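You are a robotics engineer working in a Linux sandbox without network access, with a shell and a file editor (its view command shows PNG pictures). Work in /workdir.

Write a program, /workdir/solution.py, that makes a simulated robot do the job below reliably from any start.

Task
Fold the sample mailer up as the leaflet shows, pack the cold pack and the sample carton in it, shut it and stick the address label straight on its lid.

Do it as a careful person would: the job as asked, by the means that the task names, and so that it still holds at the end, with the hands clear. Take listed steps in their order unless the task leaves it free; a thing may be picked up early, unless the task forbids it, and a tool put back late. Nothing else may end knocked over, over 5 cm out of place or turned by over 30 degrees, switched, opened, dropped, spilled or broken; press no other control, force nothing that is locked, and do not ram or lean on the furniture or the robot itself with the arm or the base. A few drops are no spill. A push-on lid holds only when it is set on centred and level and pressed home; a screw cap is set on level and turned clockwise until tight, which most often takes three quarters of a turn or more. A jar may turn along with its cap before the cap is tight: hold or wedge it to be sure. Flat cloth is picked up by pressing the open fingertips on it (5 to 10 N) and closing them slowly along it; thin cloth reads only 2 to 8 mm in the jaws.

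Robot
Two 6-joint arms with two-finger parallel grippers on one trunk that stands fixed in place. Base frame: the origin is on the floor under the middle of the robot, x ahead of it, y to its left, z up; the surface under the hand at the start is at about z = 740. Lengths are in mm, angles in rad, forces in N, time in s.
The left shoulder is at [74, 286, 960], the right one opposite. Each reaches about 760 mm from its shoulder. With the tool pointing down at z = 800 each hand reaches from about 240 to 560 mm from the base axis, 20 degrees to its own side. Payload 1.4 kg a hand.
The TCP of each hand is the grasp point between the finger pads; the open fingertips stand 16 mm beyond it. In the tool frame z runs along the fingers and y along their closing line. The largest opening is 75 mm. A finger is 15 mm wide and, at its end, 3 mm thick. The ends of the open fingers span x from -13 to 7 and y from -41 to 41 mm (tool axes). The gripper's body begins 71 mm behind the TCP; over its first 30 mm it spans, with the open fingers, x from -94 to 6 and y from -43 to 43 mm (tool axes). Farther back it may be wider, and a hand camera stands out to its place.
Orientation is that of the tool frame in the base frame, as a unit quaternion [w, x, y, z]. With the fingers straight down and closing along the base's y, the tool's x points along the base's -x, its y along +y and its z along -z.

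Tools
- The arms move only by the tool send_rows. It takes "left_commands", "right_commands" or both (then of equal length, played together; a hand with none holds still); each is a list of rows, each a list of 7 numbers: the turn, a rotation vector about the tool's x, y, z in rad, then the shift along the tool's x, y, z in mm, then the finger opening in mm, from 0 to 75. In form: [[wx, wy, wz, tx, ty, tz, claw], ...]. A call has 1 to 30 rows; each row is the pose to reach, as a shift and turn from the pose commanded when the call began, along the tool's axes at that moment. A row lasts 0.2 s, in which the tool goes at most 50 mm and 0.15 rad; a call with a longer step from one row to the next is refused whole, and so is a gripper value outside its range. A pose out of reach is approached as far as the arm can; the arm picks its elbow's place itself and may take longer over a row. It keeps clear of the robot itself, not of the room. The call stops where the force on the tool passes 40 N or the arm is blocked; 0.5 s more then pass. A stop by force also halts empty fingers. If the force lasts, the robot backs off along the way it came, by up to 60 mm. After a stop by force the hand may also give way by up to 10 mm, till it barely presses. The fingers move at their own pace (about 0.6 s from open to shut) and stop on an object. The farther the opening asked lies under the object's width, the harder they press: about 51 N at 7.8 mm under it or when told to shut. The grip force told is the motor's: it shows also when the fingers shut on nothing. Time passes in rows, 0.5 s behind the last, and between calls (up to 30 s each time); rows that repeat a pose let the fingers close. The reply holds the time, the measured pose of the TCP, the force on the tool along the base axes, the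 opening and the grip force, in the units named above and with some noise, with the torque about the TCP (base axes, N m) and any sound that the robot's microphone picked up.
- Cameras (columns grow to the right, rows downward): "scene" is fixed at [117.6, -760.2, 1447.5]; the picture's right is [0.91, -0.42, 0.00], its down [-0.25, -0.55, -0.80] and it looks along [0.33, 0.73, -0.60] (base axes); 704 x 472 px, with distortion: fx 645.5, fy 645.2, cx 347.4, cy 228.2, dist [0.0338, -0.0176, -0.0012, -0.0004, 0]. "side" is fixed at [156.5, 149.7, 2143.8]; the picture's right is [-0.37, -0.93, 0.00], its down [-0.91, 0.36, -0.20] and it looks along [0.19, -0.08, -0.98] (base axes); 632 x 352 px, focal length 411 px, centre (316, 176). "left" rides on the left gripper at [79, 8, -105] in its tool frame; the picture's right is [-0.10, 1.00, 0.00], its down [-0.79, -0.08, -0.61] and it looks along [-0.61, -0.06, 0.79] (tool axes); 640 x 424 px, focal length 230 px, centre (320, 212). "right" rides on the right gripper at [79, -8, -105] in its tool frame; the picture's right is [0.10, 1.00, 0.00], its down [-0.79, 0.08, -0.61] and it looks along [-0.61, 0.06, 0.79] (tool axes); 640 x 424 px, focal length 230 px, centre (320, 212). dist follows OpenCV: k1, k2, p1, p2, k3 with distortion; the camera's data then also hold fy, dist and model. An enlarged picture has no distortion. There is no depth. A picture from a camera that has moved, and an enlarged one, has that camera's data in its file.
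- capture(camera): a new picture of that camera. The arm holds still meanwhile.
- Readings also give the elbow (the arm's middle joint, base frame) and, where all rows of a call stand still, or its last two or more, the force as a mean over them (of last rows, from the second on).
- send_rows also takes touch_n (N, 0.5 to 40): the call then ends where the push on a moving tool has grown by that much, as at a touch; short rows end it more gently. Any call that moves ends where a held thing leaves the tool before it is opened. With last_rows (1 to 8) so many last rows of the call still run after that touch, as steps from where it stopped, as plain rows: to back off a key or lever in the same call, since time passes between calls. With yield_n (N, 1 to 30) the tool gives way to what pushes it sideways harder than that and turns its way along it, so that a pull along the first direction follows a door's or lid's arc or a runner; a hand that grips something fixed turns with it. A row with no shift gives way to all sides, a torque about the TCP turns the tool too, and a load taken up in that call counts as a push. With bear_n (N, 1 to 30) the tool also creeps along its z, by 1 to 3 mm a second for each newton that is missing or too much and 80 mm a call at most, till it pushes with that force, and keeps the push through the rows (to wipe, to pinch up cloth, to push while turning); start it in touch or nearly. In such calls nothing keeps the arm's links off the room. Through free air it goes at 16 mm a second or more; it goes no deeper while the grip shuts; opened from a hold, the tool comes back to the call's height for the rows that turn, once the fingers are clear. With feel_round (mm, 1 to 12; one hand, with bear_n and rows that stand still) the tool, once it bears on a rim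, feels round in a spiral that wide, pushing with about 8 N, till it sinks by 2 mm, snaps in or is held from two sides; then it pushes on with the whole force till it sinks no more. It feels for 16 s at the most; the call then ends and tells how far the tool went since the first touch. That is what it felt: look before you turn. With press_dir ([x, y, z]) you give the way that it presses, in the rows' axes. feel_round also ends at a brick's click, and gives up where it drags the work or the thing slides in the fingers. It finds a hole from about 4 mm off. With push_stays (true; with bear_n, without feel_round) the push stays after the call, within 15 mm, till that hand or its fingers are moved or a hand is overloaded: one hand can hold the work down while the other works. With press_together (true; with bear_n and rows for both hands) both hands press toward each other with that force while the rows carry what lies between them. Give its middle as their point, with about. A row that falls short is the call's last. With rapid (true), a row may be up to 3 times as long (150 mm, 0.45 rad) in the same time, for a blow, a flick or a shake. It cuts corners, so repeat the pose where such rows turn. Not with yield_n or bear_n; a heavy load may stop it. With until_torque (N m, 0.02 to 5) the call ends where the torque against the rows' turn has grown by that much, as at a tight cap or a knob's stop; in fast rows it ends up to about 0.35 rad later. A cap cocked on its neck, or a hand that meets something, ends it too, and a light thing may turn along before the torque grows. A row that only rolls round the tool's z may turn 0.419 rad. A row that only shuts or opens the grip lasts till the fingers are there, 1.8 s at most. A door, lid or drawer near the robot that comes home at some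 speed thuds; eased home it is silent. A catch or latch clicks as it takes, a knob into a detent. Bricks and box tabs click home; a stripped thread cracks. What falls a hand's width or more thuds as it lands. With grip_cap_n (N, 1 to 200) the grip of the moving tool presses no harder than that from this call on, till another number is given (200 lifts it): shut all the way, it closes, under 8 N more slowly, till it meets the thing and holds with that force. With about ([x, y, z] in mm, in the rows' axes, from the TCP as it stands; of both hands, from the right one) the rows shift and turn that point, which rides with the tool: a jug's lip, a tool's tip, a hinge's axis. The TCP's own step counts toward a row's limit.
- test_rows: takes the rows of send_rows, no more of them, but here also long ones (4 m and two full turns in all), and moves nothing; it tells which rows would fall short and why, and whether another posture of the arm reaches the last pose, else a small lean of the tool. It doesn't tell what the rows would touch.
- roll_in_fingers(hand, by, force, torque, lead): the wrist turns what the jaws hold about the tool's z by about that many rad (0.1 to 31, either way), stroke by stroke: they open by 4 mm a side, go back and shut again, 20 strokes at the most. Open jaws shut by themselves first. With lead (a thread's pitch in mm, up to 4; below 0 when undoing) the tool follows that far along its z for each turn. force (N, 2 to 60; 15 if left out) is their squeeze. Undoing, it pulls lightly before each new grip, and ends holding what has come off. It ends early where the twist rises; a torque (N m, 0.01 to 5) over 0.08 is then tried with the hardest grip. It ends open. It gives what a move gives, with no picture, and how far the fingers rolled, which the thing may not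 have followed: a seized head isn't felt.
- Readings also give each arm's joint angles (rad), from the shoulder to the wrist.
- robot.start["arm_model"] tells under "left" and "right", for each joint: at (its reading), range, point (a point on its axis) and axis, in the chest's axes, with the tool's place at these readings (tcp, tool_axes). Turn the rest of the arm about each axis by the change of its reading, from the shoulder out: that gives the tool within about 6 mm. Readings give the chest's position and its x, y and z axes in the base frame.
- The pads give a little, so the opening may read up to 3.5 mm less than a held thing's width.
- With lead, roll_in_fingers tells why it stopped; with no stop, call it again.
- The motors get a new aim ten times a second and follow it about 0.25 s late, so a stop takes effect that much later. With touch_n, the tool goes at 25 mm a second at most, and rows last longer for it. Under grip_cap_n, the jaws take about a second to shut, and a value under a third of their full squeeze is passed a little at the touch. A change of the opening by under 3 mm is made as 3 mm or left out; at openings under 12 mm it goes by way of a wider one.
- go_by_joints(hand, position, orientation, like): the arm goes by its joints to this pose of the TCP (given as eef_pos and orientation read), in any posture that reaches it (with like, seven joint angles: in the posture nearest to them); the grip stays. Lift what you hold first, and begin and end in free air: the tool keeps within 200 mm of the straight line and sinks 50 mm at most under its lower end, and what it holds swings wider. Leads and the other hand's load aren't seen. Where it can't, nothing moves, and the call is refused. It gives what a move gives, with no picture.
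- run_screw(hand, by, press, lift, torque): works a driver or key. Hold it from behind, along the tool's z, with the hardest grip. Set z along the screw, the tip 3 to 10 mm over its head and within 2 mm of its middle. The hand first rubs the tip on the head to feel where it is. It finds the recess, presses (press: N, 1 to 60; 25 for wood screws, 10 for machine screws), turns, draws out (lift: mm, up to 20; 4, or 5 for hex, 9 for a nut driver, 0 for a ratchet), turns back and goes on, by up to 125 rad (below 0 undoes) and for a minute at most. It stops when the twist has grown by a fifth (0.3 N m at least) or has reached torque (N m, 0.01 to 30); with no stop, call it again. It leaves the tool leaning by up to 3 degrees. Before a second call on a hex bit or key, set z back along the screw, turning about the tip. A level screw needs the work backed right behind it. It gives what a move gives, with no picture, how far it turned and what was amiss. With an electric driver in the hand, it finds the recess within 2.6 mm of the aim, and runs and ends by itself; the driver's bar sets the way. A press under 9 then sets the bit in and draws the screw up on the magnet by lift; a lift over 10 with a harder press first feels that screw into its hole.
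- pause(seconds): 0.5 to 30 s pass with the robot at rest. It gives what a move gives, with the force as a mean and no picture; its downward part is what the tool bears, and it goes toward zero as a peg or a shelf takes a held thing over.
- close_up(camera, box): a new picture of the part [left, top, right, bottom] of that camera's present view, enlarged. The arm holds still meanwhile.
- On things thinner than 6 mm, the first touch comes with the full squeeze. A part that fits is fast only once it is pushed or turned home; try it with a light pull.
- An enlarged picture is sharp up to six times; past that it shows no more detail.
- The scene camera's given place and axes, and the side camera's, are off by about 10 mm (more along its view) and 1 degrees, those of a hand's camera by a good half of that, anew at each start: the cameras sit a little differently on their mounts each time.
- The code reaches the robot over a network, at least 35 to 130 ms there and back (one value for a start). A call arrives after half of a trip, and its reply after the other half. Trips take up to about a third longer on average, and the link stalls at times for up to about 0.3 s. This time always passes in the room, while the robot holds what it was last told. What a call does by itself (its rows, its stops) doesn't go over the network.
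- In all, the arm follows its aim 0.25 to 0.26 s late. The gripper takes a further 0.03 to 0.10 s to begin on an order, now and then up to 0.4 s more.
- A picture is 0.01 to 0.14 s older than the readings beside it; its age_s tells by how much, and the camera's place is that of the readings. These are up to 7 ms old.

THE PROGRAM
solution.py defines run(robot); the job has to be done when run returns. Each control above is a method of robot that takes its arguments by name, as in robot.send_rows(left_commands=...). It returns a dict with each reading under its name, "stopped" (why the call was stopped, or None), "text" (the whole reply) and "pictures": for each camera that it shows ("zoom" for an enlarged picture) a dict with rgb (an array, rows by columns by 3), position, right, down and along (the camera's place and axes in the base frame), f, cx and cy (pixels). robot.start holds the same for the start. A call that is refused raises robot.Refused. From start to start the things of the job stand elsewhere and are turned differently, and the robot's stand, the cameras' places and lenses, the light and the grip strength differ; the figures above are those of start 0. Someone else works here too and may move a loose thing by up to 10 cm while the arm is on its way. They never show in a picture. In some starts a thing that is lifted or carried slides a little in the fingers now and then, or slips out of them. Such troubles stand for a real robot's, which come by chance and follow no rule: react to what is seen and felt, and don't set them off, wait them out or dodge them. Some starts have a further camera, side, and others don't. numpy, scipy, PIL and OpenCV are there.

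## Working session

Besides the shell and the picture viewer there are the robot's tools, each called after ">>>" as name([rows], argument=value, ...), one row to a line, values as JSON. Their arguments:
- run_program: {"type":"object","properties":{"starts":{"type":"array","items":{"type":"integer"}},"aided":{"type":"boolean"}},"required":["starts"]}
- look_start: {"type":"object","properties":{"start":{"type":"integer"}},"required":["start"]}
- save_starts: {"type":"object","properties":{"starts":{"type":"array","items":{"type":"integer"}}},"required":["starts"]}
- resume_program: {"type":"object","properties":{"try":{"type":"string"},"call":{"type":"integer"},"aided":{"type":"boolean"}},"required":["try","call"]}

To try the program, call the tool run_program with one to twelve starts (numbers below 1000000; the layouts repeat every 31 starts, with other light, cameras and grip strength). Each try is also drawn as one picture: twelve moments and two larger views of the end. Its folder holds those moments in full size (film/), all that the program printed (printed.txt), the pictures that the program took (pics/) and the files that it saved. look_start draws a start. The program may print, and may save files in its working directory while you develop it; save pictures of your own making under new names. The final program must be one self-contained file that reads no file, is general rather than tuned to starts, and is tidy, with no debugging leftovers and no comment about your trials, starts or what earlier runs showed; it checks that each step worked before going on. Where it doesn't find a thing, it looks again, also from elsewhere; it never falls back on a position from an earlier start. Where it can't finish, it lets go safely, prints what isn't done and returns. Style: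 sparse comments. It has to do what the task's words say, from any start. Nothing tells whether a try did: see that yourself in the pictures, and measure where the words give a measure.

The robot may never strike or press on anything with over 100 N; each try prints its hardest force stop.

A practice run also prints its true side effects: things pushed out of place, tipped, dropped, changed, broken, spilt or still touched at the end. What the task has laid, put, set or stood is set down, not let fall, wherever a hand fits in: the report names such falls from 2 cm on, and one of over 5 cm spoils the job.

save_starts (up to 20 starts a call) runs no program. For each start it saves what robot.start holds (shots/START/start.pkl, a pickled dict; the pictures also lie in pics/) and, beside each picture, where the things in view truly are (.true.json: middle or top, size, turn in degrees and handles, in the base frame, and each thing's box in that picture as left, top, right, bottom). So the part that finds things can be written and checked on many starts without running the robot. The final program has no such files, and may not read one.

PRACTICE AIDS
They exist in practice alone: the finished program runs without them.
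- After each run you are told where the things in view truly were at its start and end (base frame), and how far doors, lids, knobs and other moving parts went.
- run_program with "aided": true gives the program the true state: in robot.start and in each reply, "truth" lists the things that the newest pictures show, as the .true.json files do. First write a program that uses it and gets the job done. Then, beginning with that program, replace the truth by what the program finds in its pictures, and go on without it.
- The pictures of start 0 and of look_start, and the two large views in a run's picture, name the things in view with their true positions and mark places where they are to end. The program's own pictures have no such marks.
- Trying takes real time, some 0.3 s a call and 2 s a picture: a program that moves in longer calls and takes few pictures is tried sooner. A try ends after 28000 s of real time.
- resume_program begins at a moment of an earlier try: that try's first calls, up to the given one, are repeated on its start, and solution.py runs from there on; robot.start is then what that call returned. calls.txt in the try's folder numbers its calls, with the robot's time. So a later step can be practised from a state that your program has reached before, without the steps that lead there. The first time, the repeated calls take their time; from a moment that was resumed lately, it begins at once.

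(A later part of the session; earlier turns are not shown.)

```bash
cd /workdir; cat src/d_cal.py src/e_box.py src/e_fit.py
```

```text
# ---------------------------------------------------------------- calibration

def aimed(point, yaw=0.0, pitch=0.0, lean=0.0):
    """A tip pose: fingers down, leant outward by pitch and leftward by lean, then turned by yaw."""
    return pose(rz(yaw) @ ry(-pitch) @ rx(lean) @ DOWN, point)


def park(hand):
    return aimed((230, 470 * SIDE[hand], 940), 35 * SIDE[hand])


ARM_SPREAD = [0.012] * 3 + [0.025] * 3 + [0.008] * 3 + [4] * 3 + [0.005] * 3 + [4] * 3
CAMERA_SPREAD = [0.015] * 3 + [15] * 3


class Survey:
    """Calibrates the arms and all cameras on the flat blank, wherever it has lain."""

    def __init__(self, rig):
        self.rig, self.places, self.sights = rig, [], []
        self.spread = np.concatenate([ARM_SPREAD] * 2 + [CAMERA_SPREAD] * len(rig.mounts))
        self.unknowns = np.zeros(len(self.spread))

    def moved(self, M):
        self.places.append(vec(M[0, 3], M[1, 3], yaw_of(M)))

    def blank(self):
        return flat(*self.places[-1])

    def add(self, view):
        found = view and find_blank(view, self.blank())
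        if found:
            spread = 0.3 * np.linalg.inv(found[1]) + np.diag([0.0012 ** 2] * 3 + [0.4 ** 2] * 3)
            ends = find_finger_ends(view, self.rig.arms[view.name].mount) if view.name in HANDS else None
            view.rgb = None
            self.sights.append((view, len(self.places) - 1, found[0], np.linalg.cholesky(np.linalg.inv(spread)).T, ends))

    def add_fixed(self):
        for name in self.rig.mounts:
            self.add(self.rig.zoom(name, tf(self.blank(), np.c_[1.25 * OUTLINE - (0, 15), 0 * OUTLINE[:, 0]])))

    def apply(self, x):
        self.unknowns, self.places = x[:len(self.spread)], list(x[len(self.spread):].reshape(-1, 3))
        for (hand, arm), u in zip(self.rig.arms.items(), x[:36].reshape(2, 18)):
            arm.offsets, arm.mount = u[:6], camera_mount(hand) @ twist(u[6:12])
            arm.base = shift(*shoulder(hand)) @ twist(u[12:]) @ shift(*-shoulder(hand))
        for name, u in zip(self.rig.mounts, self.unknowns[36:].reshape(-1, 6)):
            told = self.rig.lenses[name].told
            self.rig.mounts[name] = told @ twist(u) @ inv(told)

    def solve(self):
        """Fits all that is unknown. Where the pictures do not agree, those of the last place are dropped."""
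        bent = [FLEX * gravity(v.name, v.q) - LASH * v.sense if v.name in HANDS else None for v, *_ in self.sights]

        def misses(x):
            self.apply(x)
            out = [self.unknowns / self.spread]
            for (view, place, CM, weight, ends), give in zip(self.sights, bent):
                arm = self.rig.arms.get(view.name)
                if arm:
                    camera = arm.base @ forward(view.name, view.q + arm.offsets + give) @ arm.mount
                else:
                    camera = self.rig.mounts[view.name] @ view.told
                E = inv(camera @ CM) @ flat(*self.places[place])
                out.append(weight @ np.r_[cv2.Rodrigues(E[:3, :3])[0].ravel(), E[:3, 3]])
                if ends is not None:
                    out.append((view.pixels(tf(inv(arm.mount), finger_ends(view.gap))) - ends).ravel() / 0.6)
            return np.concatenate(out)

        x = start = np.concatenate([self.unknowns] + self.places)
        nudges = 1e-3 * np.r_[self.spread, np.ones(3 * len(self.places))]
        for tolerance in (100, 30, 10, 5, 3, 3, 3):
            r = misses(x)
            J = np.stack([(misses(x + nudge) - r) for nudge in np.diag(nudges)], 1)
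            w = np.where(np.arange(len(r)) < len(self.spread), 1, 1 / np.sqrt(1 + (r / tolerance) ** 2))
            x = x - nudges * np.linalg.lstsq(J * w[:, None], r * w, rcond=None)[0]
        misfit = np.mean(np.minimum(abs(misses(x)), 10))
        agreed = misfit < 2 and all(sum(view.name == hand for view, *_ in self.sights) >= 4 for hand in HANDS)
        self.apply(x if agreed else start)
        if not agreed:
            self.sights = [sight for sight in self.sights if sight[1] < len(self.places) - 1]
            self.places.pop()
        for arm in self.rig.arms.values():
            arm.goal = arm.true(arm.aim)
        return agreed

    def tour(self, hand, count, solids):
        """Takes pictures of the blank from postures that differ as much as they can."""
        rig, rng = self.rig, np.random.default_rng(len(self.sights))
        centre = tf(self.blank(), (0, 50, 0))
        poses = []
        for _ in range(1500):
            point = centre + vec(rng.uniform(-170, 70), rng.uniform(-150, 150), rng.uniform(70, 150))
            T = aimed(point, rng.uniform(-90, 90) - 35 * SIDE[hand], rng.uniform(-15, 50), rng.uniform(-35, 35))
            C = T @ camera_mount(hand)
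            gaze = unit(C[:3, 2] - 0.25 * C[:3, 1])
            hit = C[:3, 3] + gaze * (TABLE - C[2, 3]) / gaze[2]
            if gaze[2] < -0.65 and np.linalg.norm(hit - centre) < 90 and margin(hand, T) > 0.2:
                if distances(tf(T, hull(60)), solids) > 40:
                    poses.append(T)
        seen = [view.q for view, *_ in self.sights if view.name == hand] or [rig.arms[hand].q]
        for _ in range(min(count, len(poses))):
            T = max(poses, key=lambda T: min(np.linalg.norm(inverse(hand, T) - q) for q in seen))
            way = plan_way(hand, rig.arms[hand].goal, T, solids, 60)
            rig.follow(hand, [to(P, 0, claw=60) for P in way] + [to(hold=1)], free=True)
            seen.append(rig.arms[hand].q)
            self.add(rig.look(hand))


# ---------------------------------------------------------------- the mailer

def mirrored(points, s):
    return np.array([(s * x, y) for x, y in points], float)


def whole(half):
    return np.array(half + [(-x, y) for x, y in half[::-1]], float)


EAR = [(85, 62), (136, 62), (140.4, 65.8), (140.4, 103.5), (115.1, 117.4), (85, 119.4)]
WING = [(76.7, 123.5), (86, 125.3), (94, 128.7), (104, 135.7), (114.2, 146.2), (123.8, 159.3), (131.8, 172.4),
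        (131.8, 210.2), (76.7, 230)]
INNER = [(158.1, -56), (220.1, -52.8), (220.1, 52.8), (158.1, 56)]

# Each panel: its parent, a point of its crease, the way from the crease into it, its outline. All as they lie flat.
PANELS = {
    "floor": (None, (0, 0), (1, 0), rectangle(-88.2, 88.2, -59, 59)),
    "front": ("floor", (0, -59), (0, -1), whole([(86.3, -59), (86.3, -121.3)] + HALF[4:0:-1])),
    "back": ("floor", (0, 59), (0, 1), rectangle(-86.3, 86.3, 59, 122.2)),
    "lid": ("back", (0, 122.2), (0, 1), rectangle(-78, 78, 122.2, 236.8)),
    "tuck": ("lid", (0, 236.8), (0, 1), whole([(73, 236.8)] + HALF[-5:])),
}
for hand_name, sign in (("left", -1), ("right", 1)):
    PANELS.update({
        hand_name + " front ear": ("front", (85 * sign, 0), (sign, 0), mirrored(EAR, sign) * (1, -1)),
        hand_name + " back ear": ("back", (85 * sign, 0), (sign, 0), mirrored(EAR, sign)),
        hand_name + " outer": ("floor", (88.2 * sign, 0), (sign, 0), mirrored(rectangle(88.2, 151.4, -60.3, 60.3), sign)),
        hand_name + " top": (hand_name + " outer", (151.4 * sign, 0), (sign, 0), mirrored(rectangle(151.4, 158.1, -56, 56), sign)),
        hand_name + " inner": (hand_name + " top", (158.1 * sign, 0), (sign, 0), mirrored(INNER, sign)),
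        hand_name + " wing": ("lid", (76.7 * sign, 0), (sign, 0), mirrored(WING, sign)),
    })


def frame(panel, angles):
    """Where a panel's flat coordinates go, in the mailer's frame, with the creases at these angles."""
    parent, (x, y), (dx, dy), _ = PANELS[panel]
    if parent is None:
        return np.eye(4)
    R, P = rot(np.radians(angles.get(panel, 0)) * vec(dy, -dx, 0)), vec(x, y, CARD / 2)
    return frame(parent, angles) @ pose(R, P - R @ P)


def spot(panel, angles, x, y, z=CARD / 2):
    return tf(frame(panel, angles), (x, y, z))


def tool(point, heading=90.0, tilt=0.0, roll=0.0, lean=0.0):
    """A tip pose in the mailer's frame, for the left hand.

    The fingers tilt so that they point toward heading, and lean to its left. With no roll the jaws close across that
    heading and the camera is underneath; roll turns the hand counterclockwise as seen from above.
    """
    return pose(rz(heading) @ ry(-tilt) @ rx(lean) @ rz(roll) @ DOWN, point)


def for_hand(hand, T):
    """The left hand's pose, or its mirror image for the right hand."""
    return T if hand == "left" else np.diag([-1.0, 1, 1, 1]) @ T @ np.diag([1.0, -1, 1, 1])


@functools.cache
def hull(gap, depth=0):
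    """Points on the hand, in the tip frame, from that far behind the tip on."""
    points = [(x, s * (gap / 2 + thick), -d) for d in range(depth, 88, 8) for s in (-1, 1) for thick in (0, 3 + 0.2 * d)
              for x in np.linspace(7, -13 - 0.75 * max(0, d - 25), 2 + d // 25)]
    points += [(x, y, z) for x in np.linspace(-94, 6, 5) for y in np.linspace(-52, 52, 5) for z in (-87, -117)]
    points += [(35 * np.cos(a) - 44, 35 * np.sin(a), z) for a in np.arange(8) * np.pi / 4 for z in range(-130, -231, -25)]
    points += [(x, 0, -125) for x in (20, 40)] + [(79 + x, y, z - 121) for x in (-16, 16) for y in (-20, 20) for z in (-16, 12)]
    return np.array(points, float)


# ---------------------------------------------------------------- finding the partly folded mailer

CREASES = list(PANELS)[1:]


def lineage(panel):
    return [] if panel is None else [panel] + lineage(PANELS[panel][0])


def panel_rim(outline):
    """Points on an outline, each with its outward direction."""
    P, D = edge_points([outline], 5)
    return P, np.c_[D[:, 1], -D[:, 0]] * np.sign(cv2.contourArea(np.float32(outline), True))


RIMS = [panel_rim(outline) for *_, outline in PANELS.values()]
CHARTS = [cv2.fillPoly(np.zeros((640, 640), np.uint8), [np.int32(np.round((outline + 320) * 16))], 1, shift=4) for *_, outline in PANELS.values()]
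MOVES = np.array([[crease in lineage(panel) for crease in CREASES] for panel in PANELS])


class Outlines:
    """The edges of the mailer's panels that a picture should show, and what it does show across them."""

    def __init__(self, view):
        rgb = cv2.GaussianBlur(view.rgb.astype(np.float32), (0, 0), 0.8)
        self.view, self.red, self.tint = view, rgb[..., 0].copy(), rgb[..., 0] - rgb[..., 2]
        self.card, self.open = view.mask("card"), view.open()

    def expect(self, frames):
        """The edges' points, the directions across them, their panels, and which of them have no card behind."""
        eye, parts = self.view.pose[:3, 3], []
        for k, (F, (P, N)) in enumerate(zip(frames, RIMS)):
            e = tf(inv(F), eye)
            facing = np.sum((e[:2] - P) * N, 1) > 0
            X, side = np.c_[P, CARD * (facing != (e[2] > CARD / 2))], np.c_[N, 0 * facing]
            across = np.cross(X - e, np.c_[-N[:, 1], N[:, 0], 0 * facing])
            across /= np.linalg.norm(across, axis=1)[:, None]
            across *= np.sign(np.sum(across * (side + (0, 0, 1) * (X[:, 2:] - CARD / 2)), 1))[:, None]
            parts.append((tf(F, X), across @ F[:3, :3].T, np.full(len(P), k)))
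        X, N, panel = map(np.concatenate, zip(*parts))
        shown = sample(self.open, self.view.project(X)) > 0.99
        X, N, panel = X[shown], N[shown], panel[shown]
        probes, behind = np.stack([X, X + 3 * N]), []
        for F, chart in zip(frames, CHARTS):
            e, ray = tf(inv(F), eye), (probes - eye) @ F[:3, :3]
            t = (CARD / 2 - e[2]) / (ray[..., 2] + 1e-9)
            cell = np.clip(e[:2] + t[..., None] * ray[..., :2] + 320.5, 0, 639).astype(int)
            behind.append(np.where((t > 0) & (chart[cell[..., 1], cell[..., 0]] > 0), (t - 1) * np.linalg.norm(ray, axis=-1), np.inf))
        behind = np.array(behind)
        behind[panel, :, np.arange(len(X))] = np.inf
        depth, ground = behind[:, 1].min(0), behind[:, 1].argmin(0)
        normals = np.array([F[:3, 2] for F in frames])
        marked = (depth > 10) | (abs(np.sum(normals[panel] * normals[ground], 1)) < 0.85)
        kept = (behind[:, 0].min(0) > -4) & (depth > -5) & marked
        return X[kept], N[kept], panel[kept], np.isinf(depth[kept])

    def find(self, X, N, outer, reach):
        """For each point, how far across its edge the picture has one, and how clear that is (0 to 1)."""
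        s = np.arange(-reach - 3, reach + 3.01, 0.5)
        u = self.view.project(X)
        pixels = u[:, None] + (self.view.project(X + N) - u)[:, None] * s[:, None]
        red, tint, card, free = (sample(image, pixels) for image in (self.red, self.tint, self.card, self.open))
        s, rows = s[6:-6], np.arange(len(X))
        silhouette = (tint[:, 4:-8] - tint[:, 8:-4]) * card[:, :-12] * (1 - card[:, 12:]) / (0.4 * tint.max(1, keepdims=True) + 8)
        shading = abs(red[:, 4:-8] - red[:, 8:-4]) * card[:, :-12] / (0.3 * red.max(1, keepdims=True) + 8)
        drop = np.where(outer[:, None], silhouette, shading) * (free[:, 12:] > 0.99)
        k = np.clip(np.argmax(drop * (1 - 0.4 * abs(s) / reach), 1), 1, len(s) - 2)
        before, peak, after = drop[rows, k - 1], drop[rows, k], drop[rows, k + 1]
        offset = s[k] + 0.25 * np.clip((before - after) / np.minimum(before - 2 * peak + after, -1e-3), -2, 2)
        return offset, np.clip(1.5 * peak - 0.2, 0, 1) * np.where(outer, 1, 0.6)


def frames_of(M, angles):
    return [M @ frame(panel, angles) for panel in PANELS]


def mailer_points(M, angles):
    """Points on the rims and in the middles of all panels."""
    flat_points = [np.vstack([P[::3], P.mean(0)]) for P, _ in RIMS]
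    return np.vstack([tf(F, np.c_[P, 0 * P[:, 0]]) for F, P in zip(frames_of(M, angles), flat_points)])


def search_place(pictures, M, angles, reach, turn):
    """The place near M at which the silhouette fits the card's colour best."""
    steps = np.arange(-reach, reach + 1, 5.0)
    shifts = np.array([(x, y, 0) for x in steps for y in steps])
    edges, options = [], []
    for picture in pictures:
        X, N, _, outer = picture.expect(frames_of(M, angles))
        every = slice(None, None, 1 + int(outer.sum() / 120))
        if outer.any():
            edges.append((picture, tf(inv(M), np.stack([X - 4 * N, X + 4 * N])[:, outer][:, every])))
    for yaw in np.arange(-turn, turn + 1, 3.0):
        T, scores = M @ pose(rz(yaw)), -np.linalg.norm(shifts, axis=1) / 50 - abs(yaw) / 20
        for picture, probes in edges:
            inside, outside = sample(picture.card, picture.view.project(tf(T, probes)[:, None] + shifts[:, None]))
            scores = scores + np.sum(inside * (1 - outside), 1)
        options.append((scores.max(), shift(*shifts[scores.argmax()]) @ T))
    return best(options)[1]


def search_angle(pictures, M, angles, crease):
    """The angle of a crease at which the edges that move with it are seen best."""
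    tried, scores = angles.get(crease, 0) + np.arange(-100, 101, 3.0), []
    tried = tried[(tried > -25) & (tried < 150)]
    for angle in tried:
        frames, score = frames_of(M, {**angles, crease: angle}), -abs(angle - angles.get(crease, 0)) / 25
        for picture in pictures:
            X, N, panel, outer = picture.expect(frames)
            own = panel == list(PANELS).index(crease)
            if own.any():
                score += np.sum(picture.find(X[own], N[own], outer[own], 2)[1] - np.where(outer[own], 0.35, 0.17))
        scores.append(score)
    return tried[np.argmax(scores)]


def refine(pictures, M, angles, spreads, reaches):
    """Fits place and angles to the edges; also gives the share of the silhouette that then lies on one."""
    start, count = vec(*[angles.get(c, 0) for c in CREASES]), len(CREASES)
    stiffness = np.r_[1e-4, 1e-4, 1e-3, 1 / spreads ** 2, np.full(3 * len(pictures), 1.0)]
    x = np.zeros(len(stiffness))
    for reach in reaches:
        now = flat(*(M[:2, 3] + x[:2]), yaw_of(M) + x[2])
        frames = frames_of(now, dict(zip(CREASES, start + x[3:3 + count])))
        pivots = np.array([tf(F, (*p, CARD / 2)) for F, (_, p, _, _) in zip(frames, PANELS.values())])[1:]
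        axes = np.array([F[:3, :3] @ (d[1], -d[0], 0) for F, (_, _, d, _) in zip(frames, PANELS.values())])[1:]
        rows = []
        for k, picture in enumerate(pictures):
            X, N, panel, outer = picture.expect(frames)
            if len(X):
                own = slice(3 + count + 3 * k, 6 + count + 3 * k)
                J = np.zeros((len(X), len(x)))
                J[:, :2], J[:, own] = N[:, :2], N
                J[:, 2] = np.radians(np.cross(X - now[:3, 3], N)[:, 2])
                J[:, 3:3 + count] = np.radians(np.sum(np.cross(X[:, None] - pivots, N[:, None]) * axes, -1)) * MOVES[panel]
                rows.append((J, *picture.find(X + x[own], N, outer, reach), outer))
        if not rows:
            return M, angles, 0
        J, offset, clear, outer = map(np.concatenate, zip(*rows))
        step = np.zeros(len(x))
        for softness in (0.6, 0.35, 0.25, 0.25):
            w = 0.3 * clear / (1 + ((offset - J @ step) / (softness * reach + 0.3)) ** 2) ** 2
            step = np.linalg.solve(J.T @ (J * w[:, None]) + np.diag(stiffness), J.T @ (w * offset) - stiffness * x)
        x = x + step
    share = np.sum(outer & (clear > 0.2) & (abs(offset - J @ step) < 1.5)) / (outer.sum() + 20)
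    return flat(*(M[:2, 3] + x[:2]), yaw_of(M) + x[2]), dict(zip(CREASES, start + x[3:3 + count])), share


def fit_mailer(views, M, angles, loose, far=False):
    """The mailer's place and angles, of which the loose ones may be far off, and how well they fit (0 to 1)."""
    pictures = [Outlines(view) for view in views]
    spreads = vec(*[15 if crease in loose else 5 for crease in CREASES])
    M = search_place(pictures, M, angles, *((125, 36) if far else (30, 9)))
    M, rough, _ = refine(pictures, M, angles, spreads, (8, 6, 4))
    for crease in sorted(loose, key=lambda c: len(lineage(c))):
        rough[crease] = search_angle(pictures, M, {**rough, crease: angles.get(crease, 0)}, crease)
    return refine(pictures, M, {**angles, **{c: rough[c] for c in ("front", "back", "lid", *loose)}}, spreads, (8, 6, 4, 3, 2, 2))
```

```bash
cd /workdir; cat src/f_room.py src/f_way.py src/g_bench.py
```

```text
# ---------------------------------------------------------------- the room

class Block:
    """An upright box on the table: its pose, its half sizes, its height."""

    def __init__(self, place, half, height):
        self.place, self.half, self.height = place, vec(*half), height

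    def beside(self, P):
        """Level distances of points from it, negative inside."""
        d = abs((P[..., :2] - self.place[:2, 3]) @ self.place[:2, :2]) - self.half
        return np.linalg.norm(np.maximum(d, 0), axis=-1) + np.minimum(d.max(-1), 0)

    def solid(self):
        return solid(self.place, (*-self.half, 0), (*self.half, self.height))


class Room:
    """What the hands and the blank have to keep clear of."""

    def __init__(self):
        self.blocks = {"feeder": Block(flat(500, -340, 0), (270, 280), 80), "leaflet": Block(flat(800, 0, 0), (160, 500), 260)}
        self.edge = flat(250, 0, 0)

    def inland(self, P):
        return (P - self.edge[:2, 3]) @ self.edge[:2, 0]

    def solids(self, but=None):
        return [BEAM] + [block.solid() for name, block in self.blocks.items() if name != but]


# ---------------------------------------------------------------- pushing the flat blank

CENTRE, SPREAD = vec(0, 58), 150.0
# Seats for a fingertip in the outline: the place, the open side, how far off it a push may point.
SEATS = [((0, -117), -90, 55), ((0, 298), 90, 10)] + [
    ((s * x, y), 90 + s * (side - 90), cone) for s in (-1, 1) for (x, y), side, cone in (
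        ((147, -66), -45, 55), ((147, 66), 45, 55), ((103, 126), 20, 80), ((80, 238), 35, 45), ((200, -60), -90, 10),
        ((200, 60), 90, 10), ((226, 0), 0, 10), ((79, 262), 0, 10), ((138, 192), 0, 10), ((70, -127), -90, 10))]
RIM = edge_points([OUTLINE], 22, 4)[0]


def carried(states, points):
    """Points of the blank for states (x, y, yaw in rad)."""
    c, s = np.cos(states[..., 2:]), np.sin(states[..., 2:])
    return np.stack([states[..., :1] + c * points[..., 0] - s * points[..., 1],
                     states[..., 1:2] + s * points[..., 0] + c * points[..., 1]], -1)


def strokes():
    """Every push: its seat, the seat's open side, and the blank's path in its own frame."""
    seats, sides, paths = [], [], []
    for point, side, cone in SEATS:
        for off in np.linspace(-cone, cone, 3 + 2 * int(cone / 20)):
            f, r = rz(side + 180 + off)[:2, 0], np.subtract(point, CENTRE)
            w = (r[0] * f[1] - r[1] * f[0]) / SPREAD ** 2 + 1e-7
            pole = CENTRE + vec(-f[1], f[0]) / w
            speed = abs(w) * np.linalg.norm(point - pole)
            for length in (10, 20, 35, 60, 100, 160, 240)[:7 if cone > 10 else 5]:
                a = np.linspace(0, 1, 7) * length * w / speed
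                turned = carried(np.c_[0 * a, 0 * a, a], pole[None])[:, 0]
                seats.append(point), sides.append(rz(side)[:2, 0]), paths.append(np.c_[pole - turned, a])
    return np.array(seats, float), np.array(sides), np.array(paths)


def plan_strokes(room, M, goal, depth=5, width=30):
    """First strokes of the best ways found to push the blank from M to goal, the best one first."""
    seats, sides, paths = strokes()
    target = vec(*tf(goal, (*CENTRE, 0))[:2], np.radians(yaw_of(goal)))

    def crowding(states):
        rim = carried(states, RIM)
        total = np.maximum(0, 55 - room.inland(carried(states, CENTRE[None])[..., 0, :])) / 10
        for block in room.blocks.values():
            total = total + np.maximum(0, 14 - block.beside(rim).min(-1)) / (10 if block.height > 40 else 25)
        return total

    def remainder(states):
        away = np.linalg.norm(carried(states, CENTRE[None])[..., 0, :] - target[:2], axis=-1)
        off = np.hypot(away, 150 * wrap(states[..., 2] - target[2], 2 * np.pi))
        return off / 60 + 1.5 * np.clip((off - 6) / 10, 0, 1)

    states, spent, first = vec(*M[:2, 3], np.radians(yaw_of(M)))[None], np.zeros(1), None
    least = np.full(len(paths), np.inf)
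    for _ in range(depth):
        ways = np.concatenate([carried(states[:, None], paths[None, ..., :2]), (states[:, None, None, 2] + paths[..., 2])[..., None]], -1)
        tips = np.concatenate([carried(ways[:, :, 0], (seats + 24 * sides)[None, :, None]),
                               carried(ways[:, :, ::2], seats[None, :, None, None])[..., 0, :]], 2)
        reach = np.min([np.maximum(abs(np.linalg.norm(tips - shoulder(h)[:2], axis=-1) - 380).max(-1), 110) for h in HANDS], 0)
        fit = (reach < 190) & (room.inland(tips).min(-1) > 14) & (tips[..., 0].min(-1) > 228)
        for block in room.blocks.values():
            fit &= block.beside(tips).min(-1) > (50 if block.height > 40 else 24)
        node, stroke = np.nonzero(fit)
        ends = ways[node, stroke, -1]
        cost = spent[node] + 0.6 + (reach[node, stroke] - 110) / 200
        kept = np.argsort(cost + remainder(ends))[:25 * width]
        node, stroke, ends, cost = node[kept], stroke[kept], ends[kept], cost[kept]
        cost += np.maximum(0, crowding(ways[node, stroke, 2::2]).max(-1) - 0.9 * crowding(states)[node])
        origin = stroke if first is None else first[node]
        np.minimum.at(least, origin, cost + remainder(ends))
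        order = np.argsort(cost + remainder(ends))
        cells = np.round(ends[order] / (25, 25, 0.15))
        kept = order[np.sort(np.unique(cells, axis=0, return_index=True)[1])[:width]]
        states, spent, first = ends[kept], cost[kept], origin[kept]
    return [(seats[k], sides[k], paths[k]) for k in np.argsort(least)[:12] if np.isfinite(least[k])]


def reaching(hand, point, roll):
    """A tip pose at a point near the table, leaning outward as far as its distance asks."""
    d = point[:2] - shoulder(hand)[:2]
    return tool(point, np.degrees(np.arctan2(d[1], d[0])), np.clip((np.linalg.norm(d) - 370) / 5, 0, 42), roll)


def stroke_poses(room, M, seat, side, path):
    """The hand that suits a stroke best and its poses: above, down, seated, along. None if neither can."""
    points = [(*(seat + 24 * side), 70), (*(seat + 24 * side), -1)] + [(*p, -1) for p in carried(path, seat[None])[:, 0]]
    options = []
    for hand in HANDS:
        for roll in range(-90, 91, 30):
            poses = [reaching(hand, p, roll) @ shift(3 * abs(roll) / 90, 0, 0) for p in tf(M, points)]
            if inverse(hand, poses[1]) is not None:
                options.append((ease(hand, poses, room.solids(), hull(0)) - abs(roll) / 900 - np.linalg.norm(poses[4][:3, 3] - shoulder(hand)) / 2000, hand, poses))
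    return max((o for o in options if o[0] > -0.15), key=lambda o: o[0], default=(0, None, None))[1:]


def overlook(solids, hand, point, height=130):
    """A pose from which the hand's camera sees the point well."""
    d = point[:2] - shoulder(hand)[:2]
    options = []
    for pitch in range(0, 46, 9):
        for turn in (0, -25, 25, -50, 50):
            T = tool((0, 0, 0), np.degrees(np.arctan2(d[1], d[0])) + turn, pitch)
            C = T @ camera_mount(hand)
            gaze = C[:3, 2] - 0.25 * C[:3, 1]
            T[:3, 3] = point + vec(0, 0, height) - (C[:3, 3] - gaze * (height + C[2, 3]) / gaze[2]) * (1, 1, 0)
            options.append((ease(hand, [T], solids, hull(60)) - pitch / 150 - abs(turn) / 200, T))
    return best(options)[1]


# ---------------------------------------------------------------- ways through free air

def solid(T, low, high):
    """A box between two corners in the frame T: the inverse of its middle's pose, and its half sizes."""
    low, high = vec(*low), vec(*high)
    return inv(T @ shift(*(low + high) / 2)), abs(high - low) / 2


BEAM = solid(np.eye(4), (-75, -436, 805), (170, 436, 865))
TABLETOP = solid(np.eye(4), (0, -900, 600), (1200, 900, TABLE))


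def mailer_solids(M, angles):
    return [solid(M @ frame(name, angles), (*outline.min(0), 0), (*outline.max(0), CARD)) for name, (*_, outline) in PANELS.items()]


def body(hand, q, points):
    """Points of the tip frame, and some on the wrist and forearm, in the base frame."""
    frames = links(hand, q)[0]
    wrist = [(x, y, z) for x in (230, 325) for y in (-38, 38) for z in (220, 290, 360)]
    forearm = [(x, y, z) for x in range(50, 250, 45) for y in (-35, 35) for z in (290, 360)]
    return np.vstack([tf(frames[-1] @ pose(DOWN, (221, 0, 67.7)), points), tf(frames[3], wrist), tf(frames[2], forearm)])


def distances(points, solids):
    """For each cloud of points, its least distance from the boxes, negative inside."""
    least = np.full(points.shape[:-2], np.inf)
    for F, half in solids:
        d = abs(tf(F, points)) - half
        least = np.minimum(least, (np.linalg.norm(np.maximum(d, 0), axis=-1) + np.minimum(d.max(-1), 0)).min(-1))
    return least


def ease(hand, poses, solids, points):
    """1 where the joints and these points of the hand have ample room in all poses, under 0 where they have none."""
    joints = (min(margin(hand, T) for T in poses) - 0.05) / 0.3
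    return joints if joints < 0 else min(1, joints, distances(np.array([tf(T, points) for T in poses]), solids).min() / 25)


def plan_way(hand, A, B, solids, gap, load=None):
    """Poses to swing through from A to B that leave room to the solids, B the last."""
    points = hull(gap) if load is None else np.vstack([hull(gap), load])
    rng = np.random.default_rng(1)
    a, b = inverse(hand, A), inverse(hand, B)
    if a is None or b is None:
        raise Trouble(f"the {hand} hand does not reach {B[:3, 3].round()}")
    vias = [shift(dx, 0, dz) @ T @ shift(0, 0, -back) for T in (A, B) for dx, dz, back in (
        (0, 0, 40), (0, 0, 90), (0, 40, 0), (0, 100, 0), (0, 180, 0), (-70, 40, 0), (0, 60, 60))]
    vias += [shift(*rng.normal((-20, 60 * SIDE[hand], 70), 80)) @ between(A, B, rng.uniform()) for _ in range(70)]
    nodes = np.array([a, b] + [inverse(hand, T) for T in vias + [park(hand)] if margin(hand, T) > 0.08])
    room = distances(np.array([body(hand, q, points) for q in nodes]), solids)
    kept = np.r_[0, 1, 2 + np.flatnonzero(room[2:] > min(20, room[:2].min() + 5))]
    nodes, room = nodes[kept], np.minimum(room[kept], 28)
    tips = np.array([forward(hand, q)[:3, 3] for q in nodes])
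    cost = np.maximum(np.linalg.norm(tips - tips[:, None], axis=-1), 250 * abs(nodes - nodes[:, None]).max(-1)) + 30
    checked = set()
    while True:
        before = dijkstra(cost, indices=0, return_predecessors=True)[1]
        way = [1]
        while way[0] != 0:
            way.insert(0, before[way[0]])
        fresh = [(i, j) for i, j in zip(way, way[1:]) if (i, j) not in checked]
        if not fresh or len(checked) > 500:
            return [forward(hand, nodes[i]) for i in way[1:]]
        for i, j in fresh:
            s = np.linspace(0, 1, int(cost[i, j] / 18) + 2)
            left = distances(np.array([body(hand, nodes[i] + t * (nodes[j] - nodes[i]), points) for t in s]), solids)
            wanted = np.minimum(28, 0.15 * cost[i, j] * np.minimum(s, 1 - s) + np.where(s < 0.5, room[i], room[j]) - 3)
            cost[i, j] = cost[j, i] = cost[i, j] + 3 * np.sum(np.maximum(0, wanted - left) ** 2)
            checked |= {(i, j), (j, i)}


# ---------------------------------------------------------------- working on the mailer

# N mm a degree that the creases take while they spring.
STIFF = {"front": 5.5, "back": 5.5, "lid": 4.7, "tuck": 4.4, "ear": 1.7, "outer": 3.5, "top": 3.5, "inner": 3.5, "wing": 3.2}
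FINGER = np.array([(x, s * (3 + 0.2 * d), -d) for d in range(0, 50, 2) for s in (-1, 1) for x in (7, 0, -8 - 0.2 * d)], float)


def insisting(failure, tries=3):
    """Makes a step that tells whether it has worked be repeated until it has."""
    def wrap_step(step):
        @functools.wraps(step)
        def repeated(*args):
            if not any(step(*args) for _ in range(tries)):
                raise Trouble(failure)
        return repeated
    return wrap_step


def other(hand):
    return HANDS[hand == "left"]


def hinged(y, angle):
    return about((0, y, 0), rx(angle))


def against(panel, angles, x, y, *attitude):
    """The pose in which the shut fingers touch the panel's outer face at this place."""
    T = tool(spot(panel, angles, x, y, 0), *attitude)
    F = frame(panel, angles)
    points, outline = tf(inv(F) @ T, FINGER), PANELS[panel][3].astype(np.float32)
    depth = max([z for x, y, z in points if cv2.pointPolygonTest(outline, (x, y), False) >= 0], default=0)
    return shift(*(-depth * F[:3, 2])) @ T


class Bench:
    """Moves given in the mailer's frame for the left hand; the right hand makes their mirror image."""

    def __init__(self, robot):
        self.rig, self.room = Rig(robot), Room()
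        self.M, self.angles = None, dict.fromkeys(CREASES, 0.0)
        self.survey, self.things = Survey(self.rig), {}
        self.sites = self.swept = None

    def moment(self, crease, angle):
        """What it takes to bend a crease this far from where it rests."""
        return STIFF[crease.split()[-1]] * max(0, min(angle - self.angles[crease], 0.443 * angle + 5))

    def bent(self, crease, angle):
        """Notes the set that a crease keeps after being bent this far."""
        self.angles[crease] = max(self.angles[crease], 0.557 * (angle - 9))

    def axes(self, hand):
        return self.M[:3, :3] * (SIDE[hand], 1, 1)

    def place(self, hand, T):
        return self.M @ for_hand(hand, T)

    def tip(self, hand):
        return for_hand(hand, inv(self.M) @ self.rig.tip(hand))

    def goal(self, hand):
        return for_hand(hand, inv(self.M) @ self.rig.arms[hand].goal)

    def gap(self, hand):
        return self.rig.arms[hand].gap

    def pinches(self, hand):
        """Whether the shut fingers have card between them."""
        return self.rig.arms[hand].claw == 0 and 1 < self.gap(hand) < 12

    def do(self, hand, legs, free=False, braced=False, **options):
        """Follows legs; when braced, the other hand pushes back as it holds the mailer."""
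        legs = [(None if T is None else self.place(hand, T), step, self.axes(hand) @ force, claw, hold)
                for T, step, force, claw, hold in legs]
        return self.rig.follow(hand, legs, free, other(hand) if braced else None, **options)

    def solids(self, hand, but=None):
        """All that this hand has to keep clear of."""
        return [TABLETOP] + self.room.solids(but) + mailer_solids(self.M, self.angles) + self.rig.arms[other(hand)].solids()

    def carry(self, hand, T, load=None, claw=None):
        """Takes the hand through free air to a pose given in the base frame; tells whether it has got there."""
        arm = self.rig.arms[hand]
        gap = round(max(arm.gap, claw or 0))
        way = plan_way(hand, arm.goal, T, self.solids(hand), gap, load)
        return self.rig.follow(hand, [to(P, 0, claw=claw) for P in way] + [to()], free=True)

    def travel(self, hand, T, claw=None):
        there = max(apart(T, self.rig.arms[hand].goal)) < 0.01 and claw in (None, self.rig.arms[hand].claw)
        if not (there or self.carry(hand, T, claw=claw) or self.carry(hand, T, claw=claw)):
            raise Trouble(f"the {hand} hand was stopped on its way")

    def approach(self, hand, claw, start, *legs):
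        """Travels to a pose in the mailer's frame and goes on from there, still in free air."""
        self.travel(hand, self.place(hand, start), claw)
        self.do(hand, legs, free=True)

    def eased(self, hand):
        """Legs that take the push off."""
        return [to(force=self.axes(hand).T @ self.rig.arms[hand].force * 0.4), to()]

    def hold(self, hand, T, force):
        """Sets the shut fingers down at T and bears on it."""
        self.lift_off(hand)
        self.approach(hand, 0, raised(T, 45), to(raised(T, 12), 20))
        self.do(hand, [to(T, 4), to(force=-force / 2 * UP), to(force=-force * UP, hold=1)])

    def lift_off(self, hand, height=30):
        if self.rig.arms[hand].force.any():
            self.do(hand, self.eased(hand) + [to(raised(self.goal(hand), height), 12)])

    def let_go(self, hand, claw=30, distance=75):
        self.do(hand, self.eased(hand) + [to(claw=claw, hold=3), to(backed(self.goal(hand), distance), 12)], grip_cap_n=200)

    def sweep(self, hand, stages, step=5):
        """Follows stages of (pose, panel axes, push in those axes), adding what the push falls short."""
        extra = np.zeros(3)
        for stage in stages:
            self.do(hand, [to(T, step, R @ (push + extra)) for T, R, push in stage], braced=True)
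            _, R, push = stage[-1]
            short = R.T @ self.axes(hand).T @ self.rig.shortfall(hand)
            extra = np.clip(extra + 0.8 * short, (-2, -2, -0.6 * push[2]), (2, 2, 2 + 0.6 * push[2]))

    def move_on(self, hand):
        """Slides the mailer to the site of the next stage with the hand that holds it."""
        self.sites.pop(0)
        distance, turn = apart(self.M, self.sites[0])
        if distance > 8 or turn > 0.04:
            self.travel(other(hand), park(other(hand)))
            grip = pose(self.goal(hand)[:3, :3], self.tip(hand)[:3, 3])
            there = for_hand(hand, inv(self.M) @ self.sites[0]) @ grip
            self.do(hand, [to(force=-UP), to(there, 7, -UP), to(force=-12 * UP, hold=1)])
            self.M = self.sites[0]
            self.look([other(hand)])

    def lookout(self, hand, headings=(15, 30, 0, 45)):
        """Takes the hand to where its camera sees the mailer from the side and above."""
        options = []
        for k, heading in enumerate(headings):
            for back, height in ((105, 215), (140, 200), (70, 250)):
                T = self.place(hand, shift(0, 20, 0) @ pose(rz(heading)) @ tool((-back, 0, height), 0, 22))
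                options.append((ease(hand, [T], self.solids(hand), hull(60)) - k / 30 - abs(back - 105) / 700, T))
        T = best(options)[1]
        if apart(T, self.rig.arms[hand].goal)[0] > 30:
            self.travel(hand, T, 60)

    def pictures(self, room):
        points = np.vstack([mailer_points(self.M, self.angles) + d for d in room * np.vstack([np.eye(3), -np.eye(3)[:2]])])
        return [view for view in (self.rig.zoom(name, points) for name in (*HANDS, *self.rig.mounts)) if view]

    def look(self, hands, *loose):
        """Finds the mailer's place and angles anew; the hands named are free to go and look.

        With no hand free, unclear pictures leave all as it was expected.
        """
        for far, headings in ((False, (15, 30, 0, 45)), (True, (15, 30, 0, 45)), (True, (60, 75, 45))):
            for hand in hands:
                self.lookout(hand, headings)
            M, angles, share = fit_mailer(self.pictures(130 if far else 35), self.M, self.angles, loose, far)
            if share > 0.6:
                self.M, self.angles = M, angles
            if share > 0.6 or not hands:
                return
        raise Trouble("the mailer does not lie as expected")


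class StandIn:
    """A rig that moves nothing, on which all goes well, and which notes the poses asked of it."""

    def __init__(self):
        self.arms, self.poses, self.heard = {hand: Arm(hand) for hand in HANDS}, [], ""
        for hand, arm in self.arms.items():
            arm.goal = park(hand)

    def follow(self, hand, legs, *_, **__):
        arm = self.arms[hand]
        for T, _, force, claw, _ in legs:
            arm.goal, arm.claw = arm.goal if T is None else T, arm.claw if claw is None else claw
            arm.force, arm.gap, self.heard = force, max(arm.claw, CARD), "click"
            if not any(h == hand and max(apart(P, arm.goal) * vec(1, 100)) < 14 for h, P, _ in self.poses):
                self.poses.append((hand, arm.goal, round(arm.claw)))
        return True

    def tip(self, hand):
        return self.arms[hand].goal

    def shortfall(self, hand):
        return np.zeros(3)

    def settle(self, *_):
        pass


class Rehearsal(Bench):
    """Goes through the folding without the robot, to learn the poses of each stage and the room that it takes."""

    def __init__(self, steps):
        self.rig, self.M, self.angles = StandIn(), np.eye(4), dict.fromkeys(CREASES, 0.0)
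        self.stages = [(self.rig.poses, mailer_points(self.M, self.angles))]
        for step in steps:
            step(self)

    def move_on(self, hand):
        self.rig.poses = [(hand, self.rig.tip(hand), 0)]
        self.stages.append((self.rig.poses, mailer_points(self.M, self.angles)))

    def travel(self, hand, T, claw=None):
        self.rig.follow(hand, [to(T, claw=claw)])

    def lookout(self, *_):
        pass

    def look(self, *_):
        pass
```

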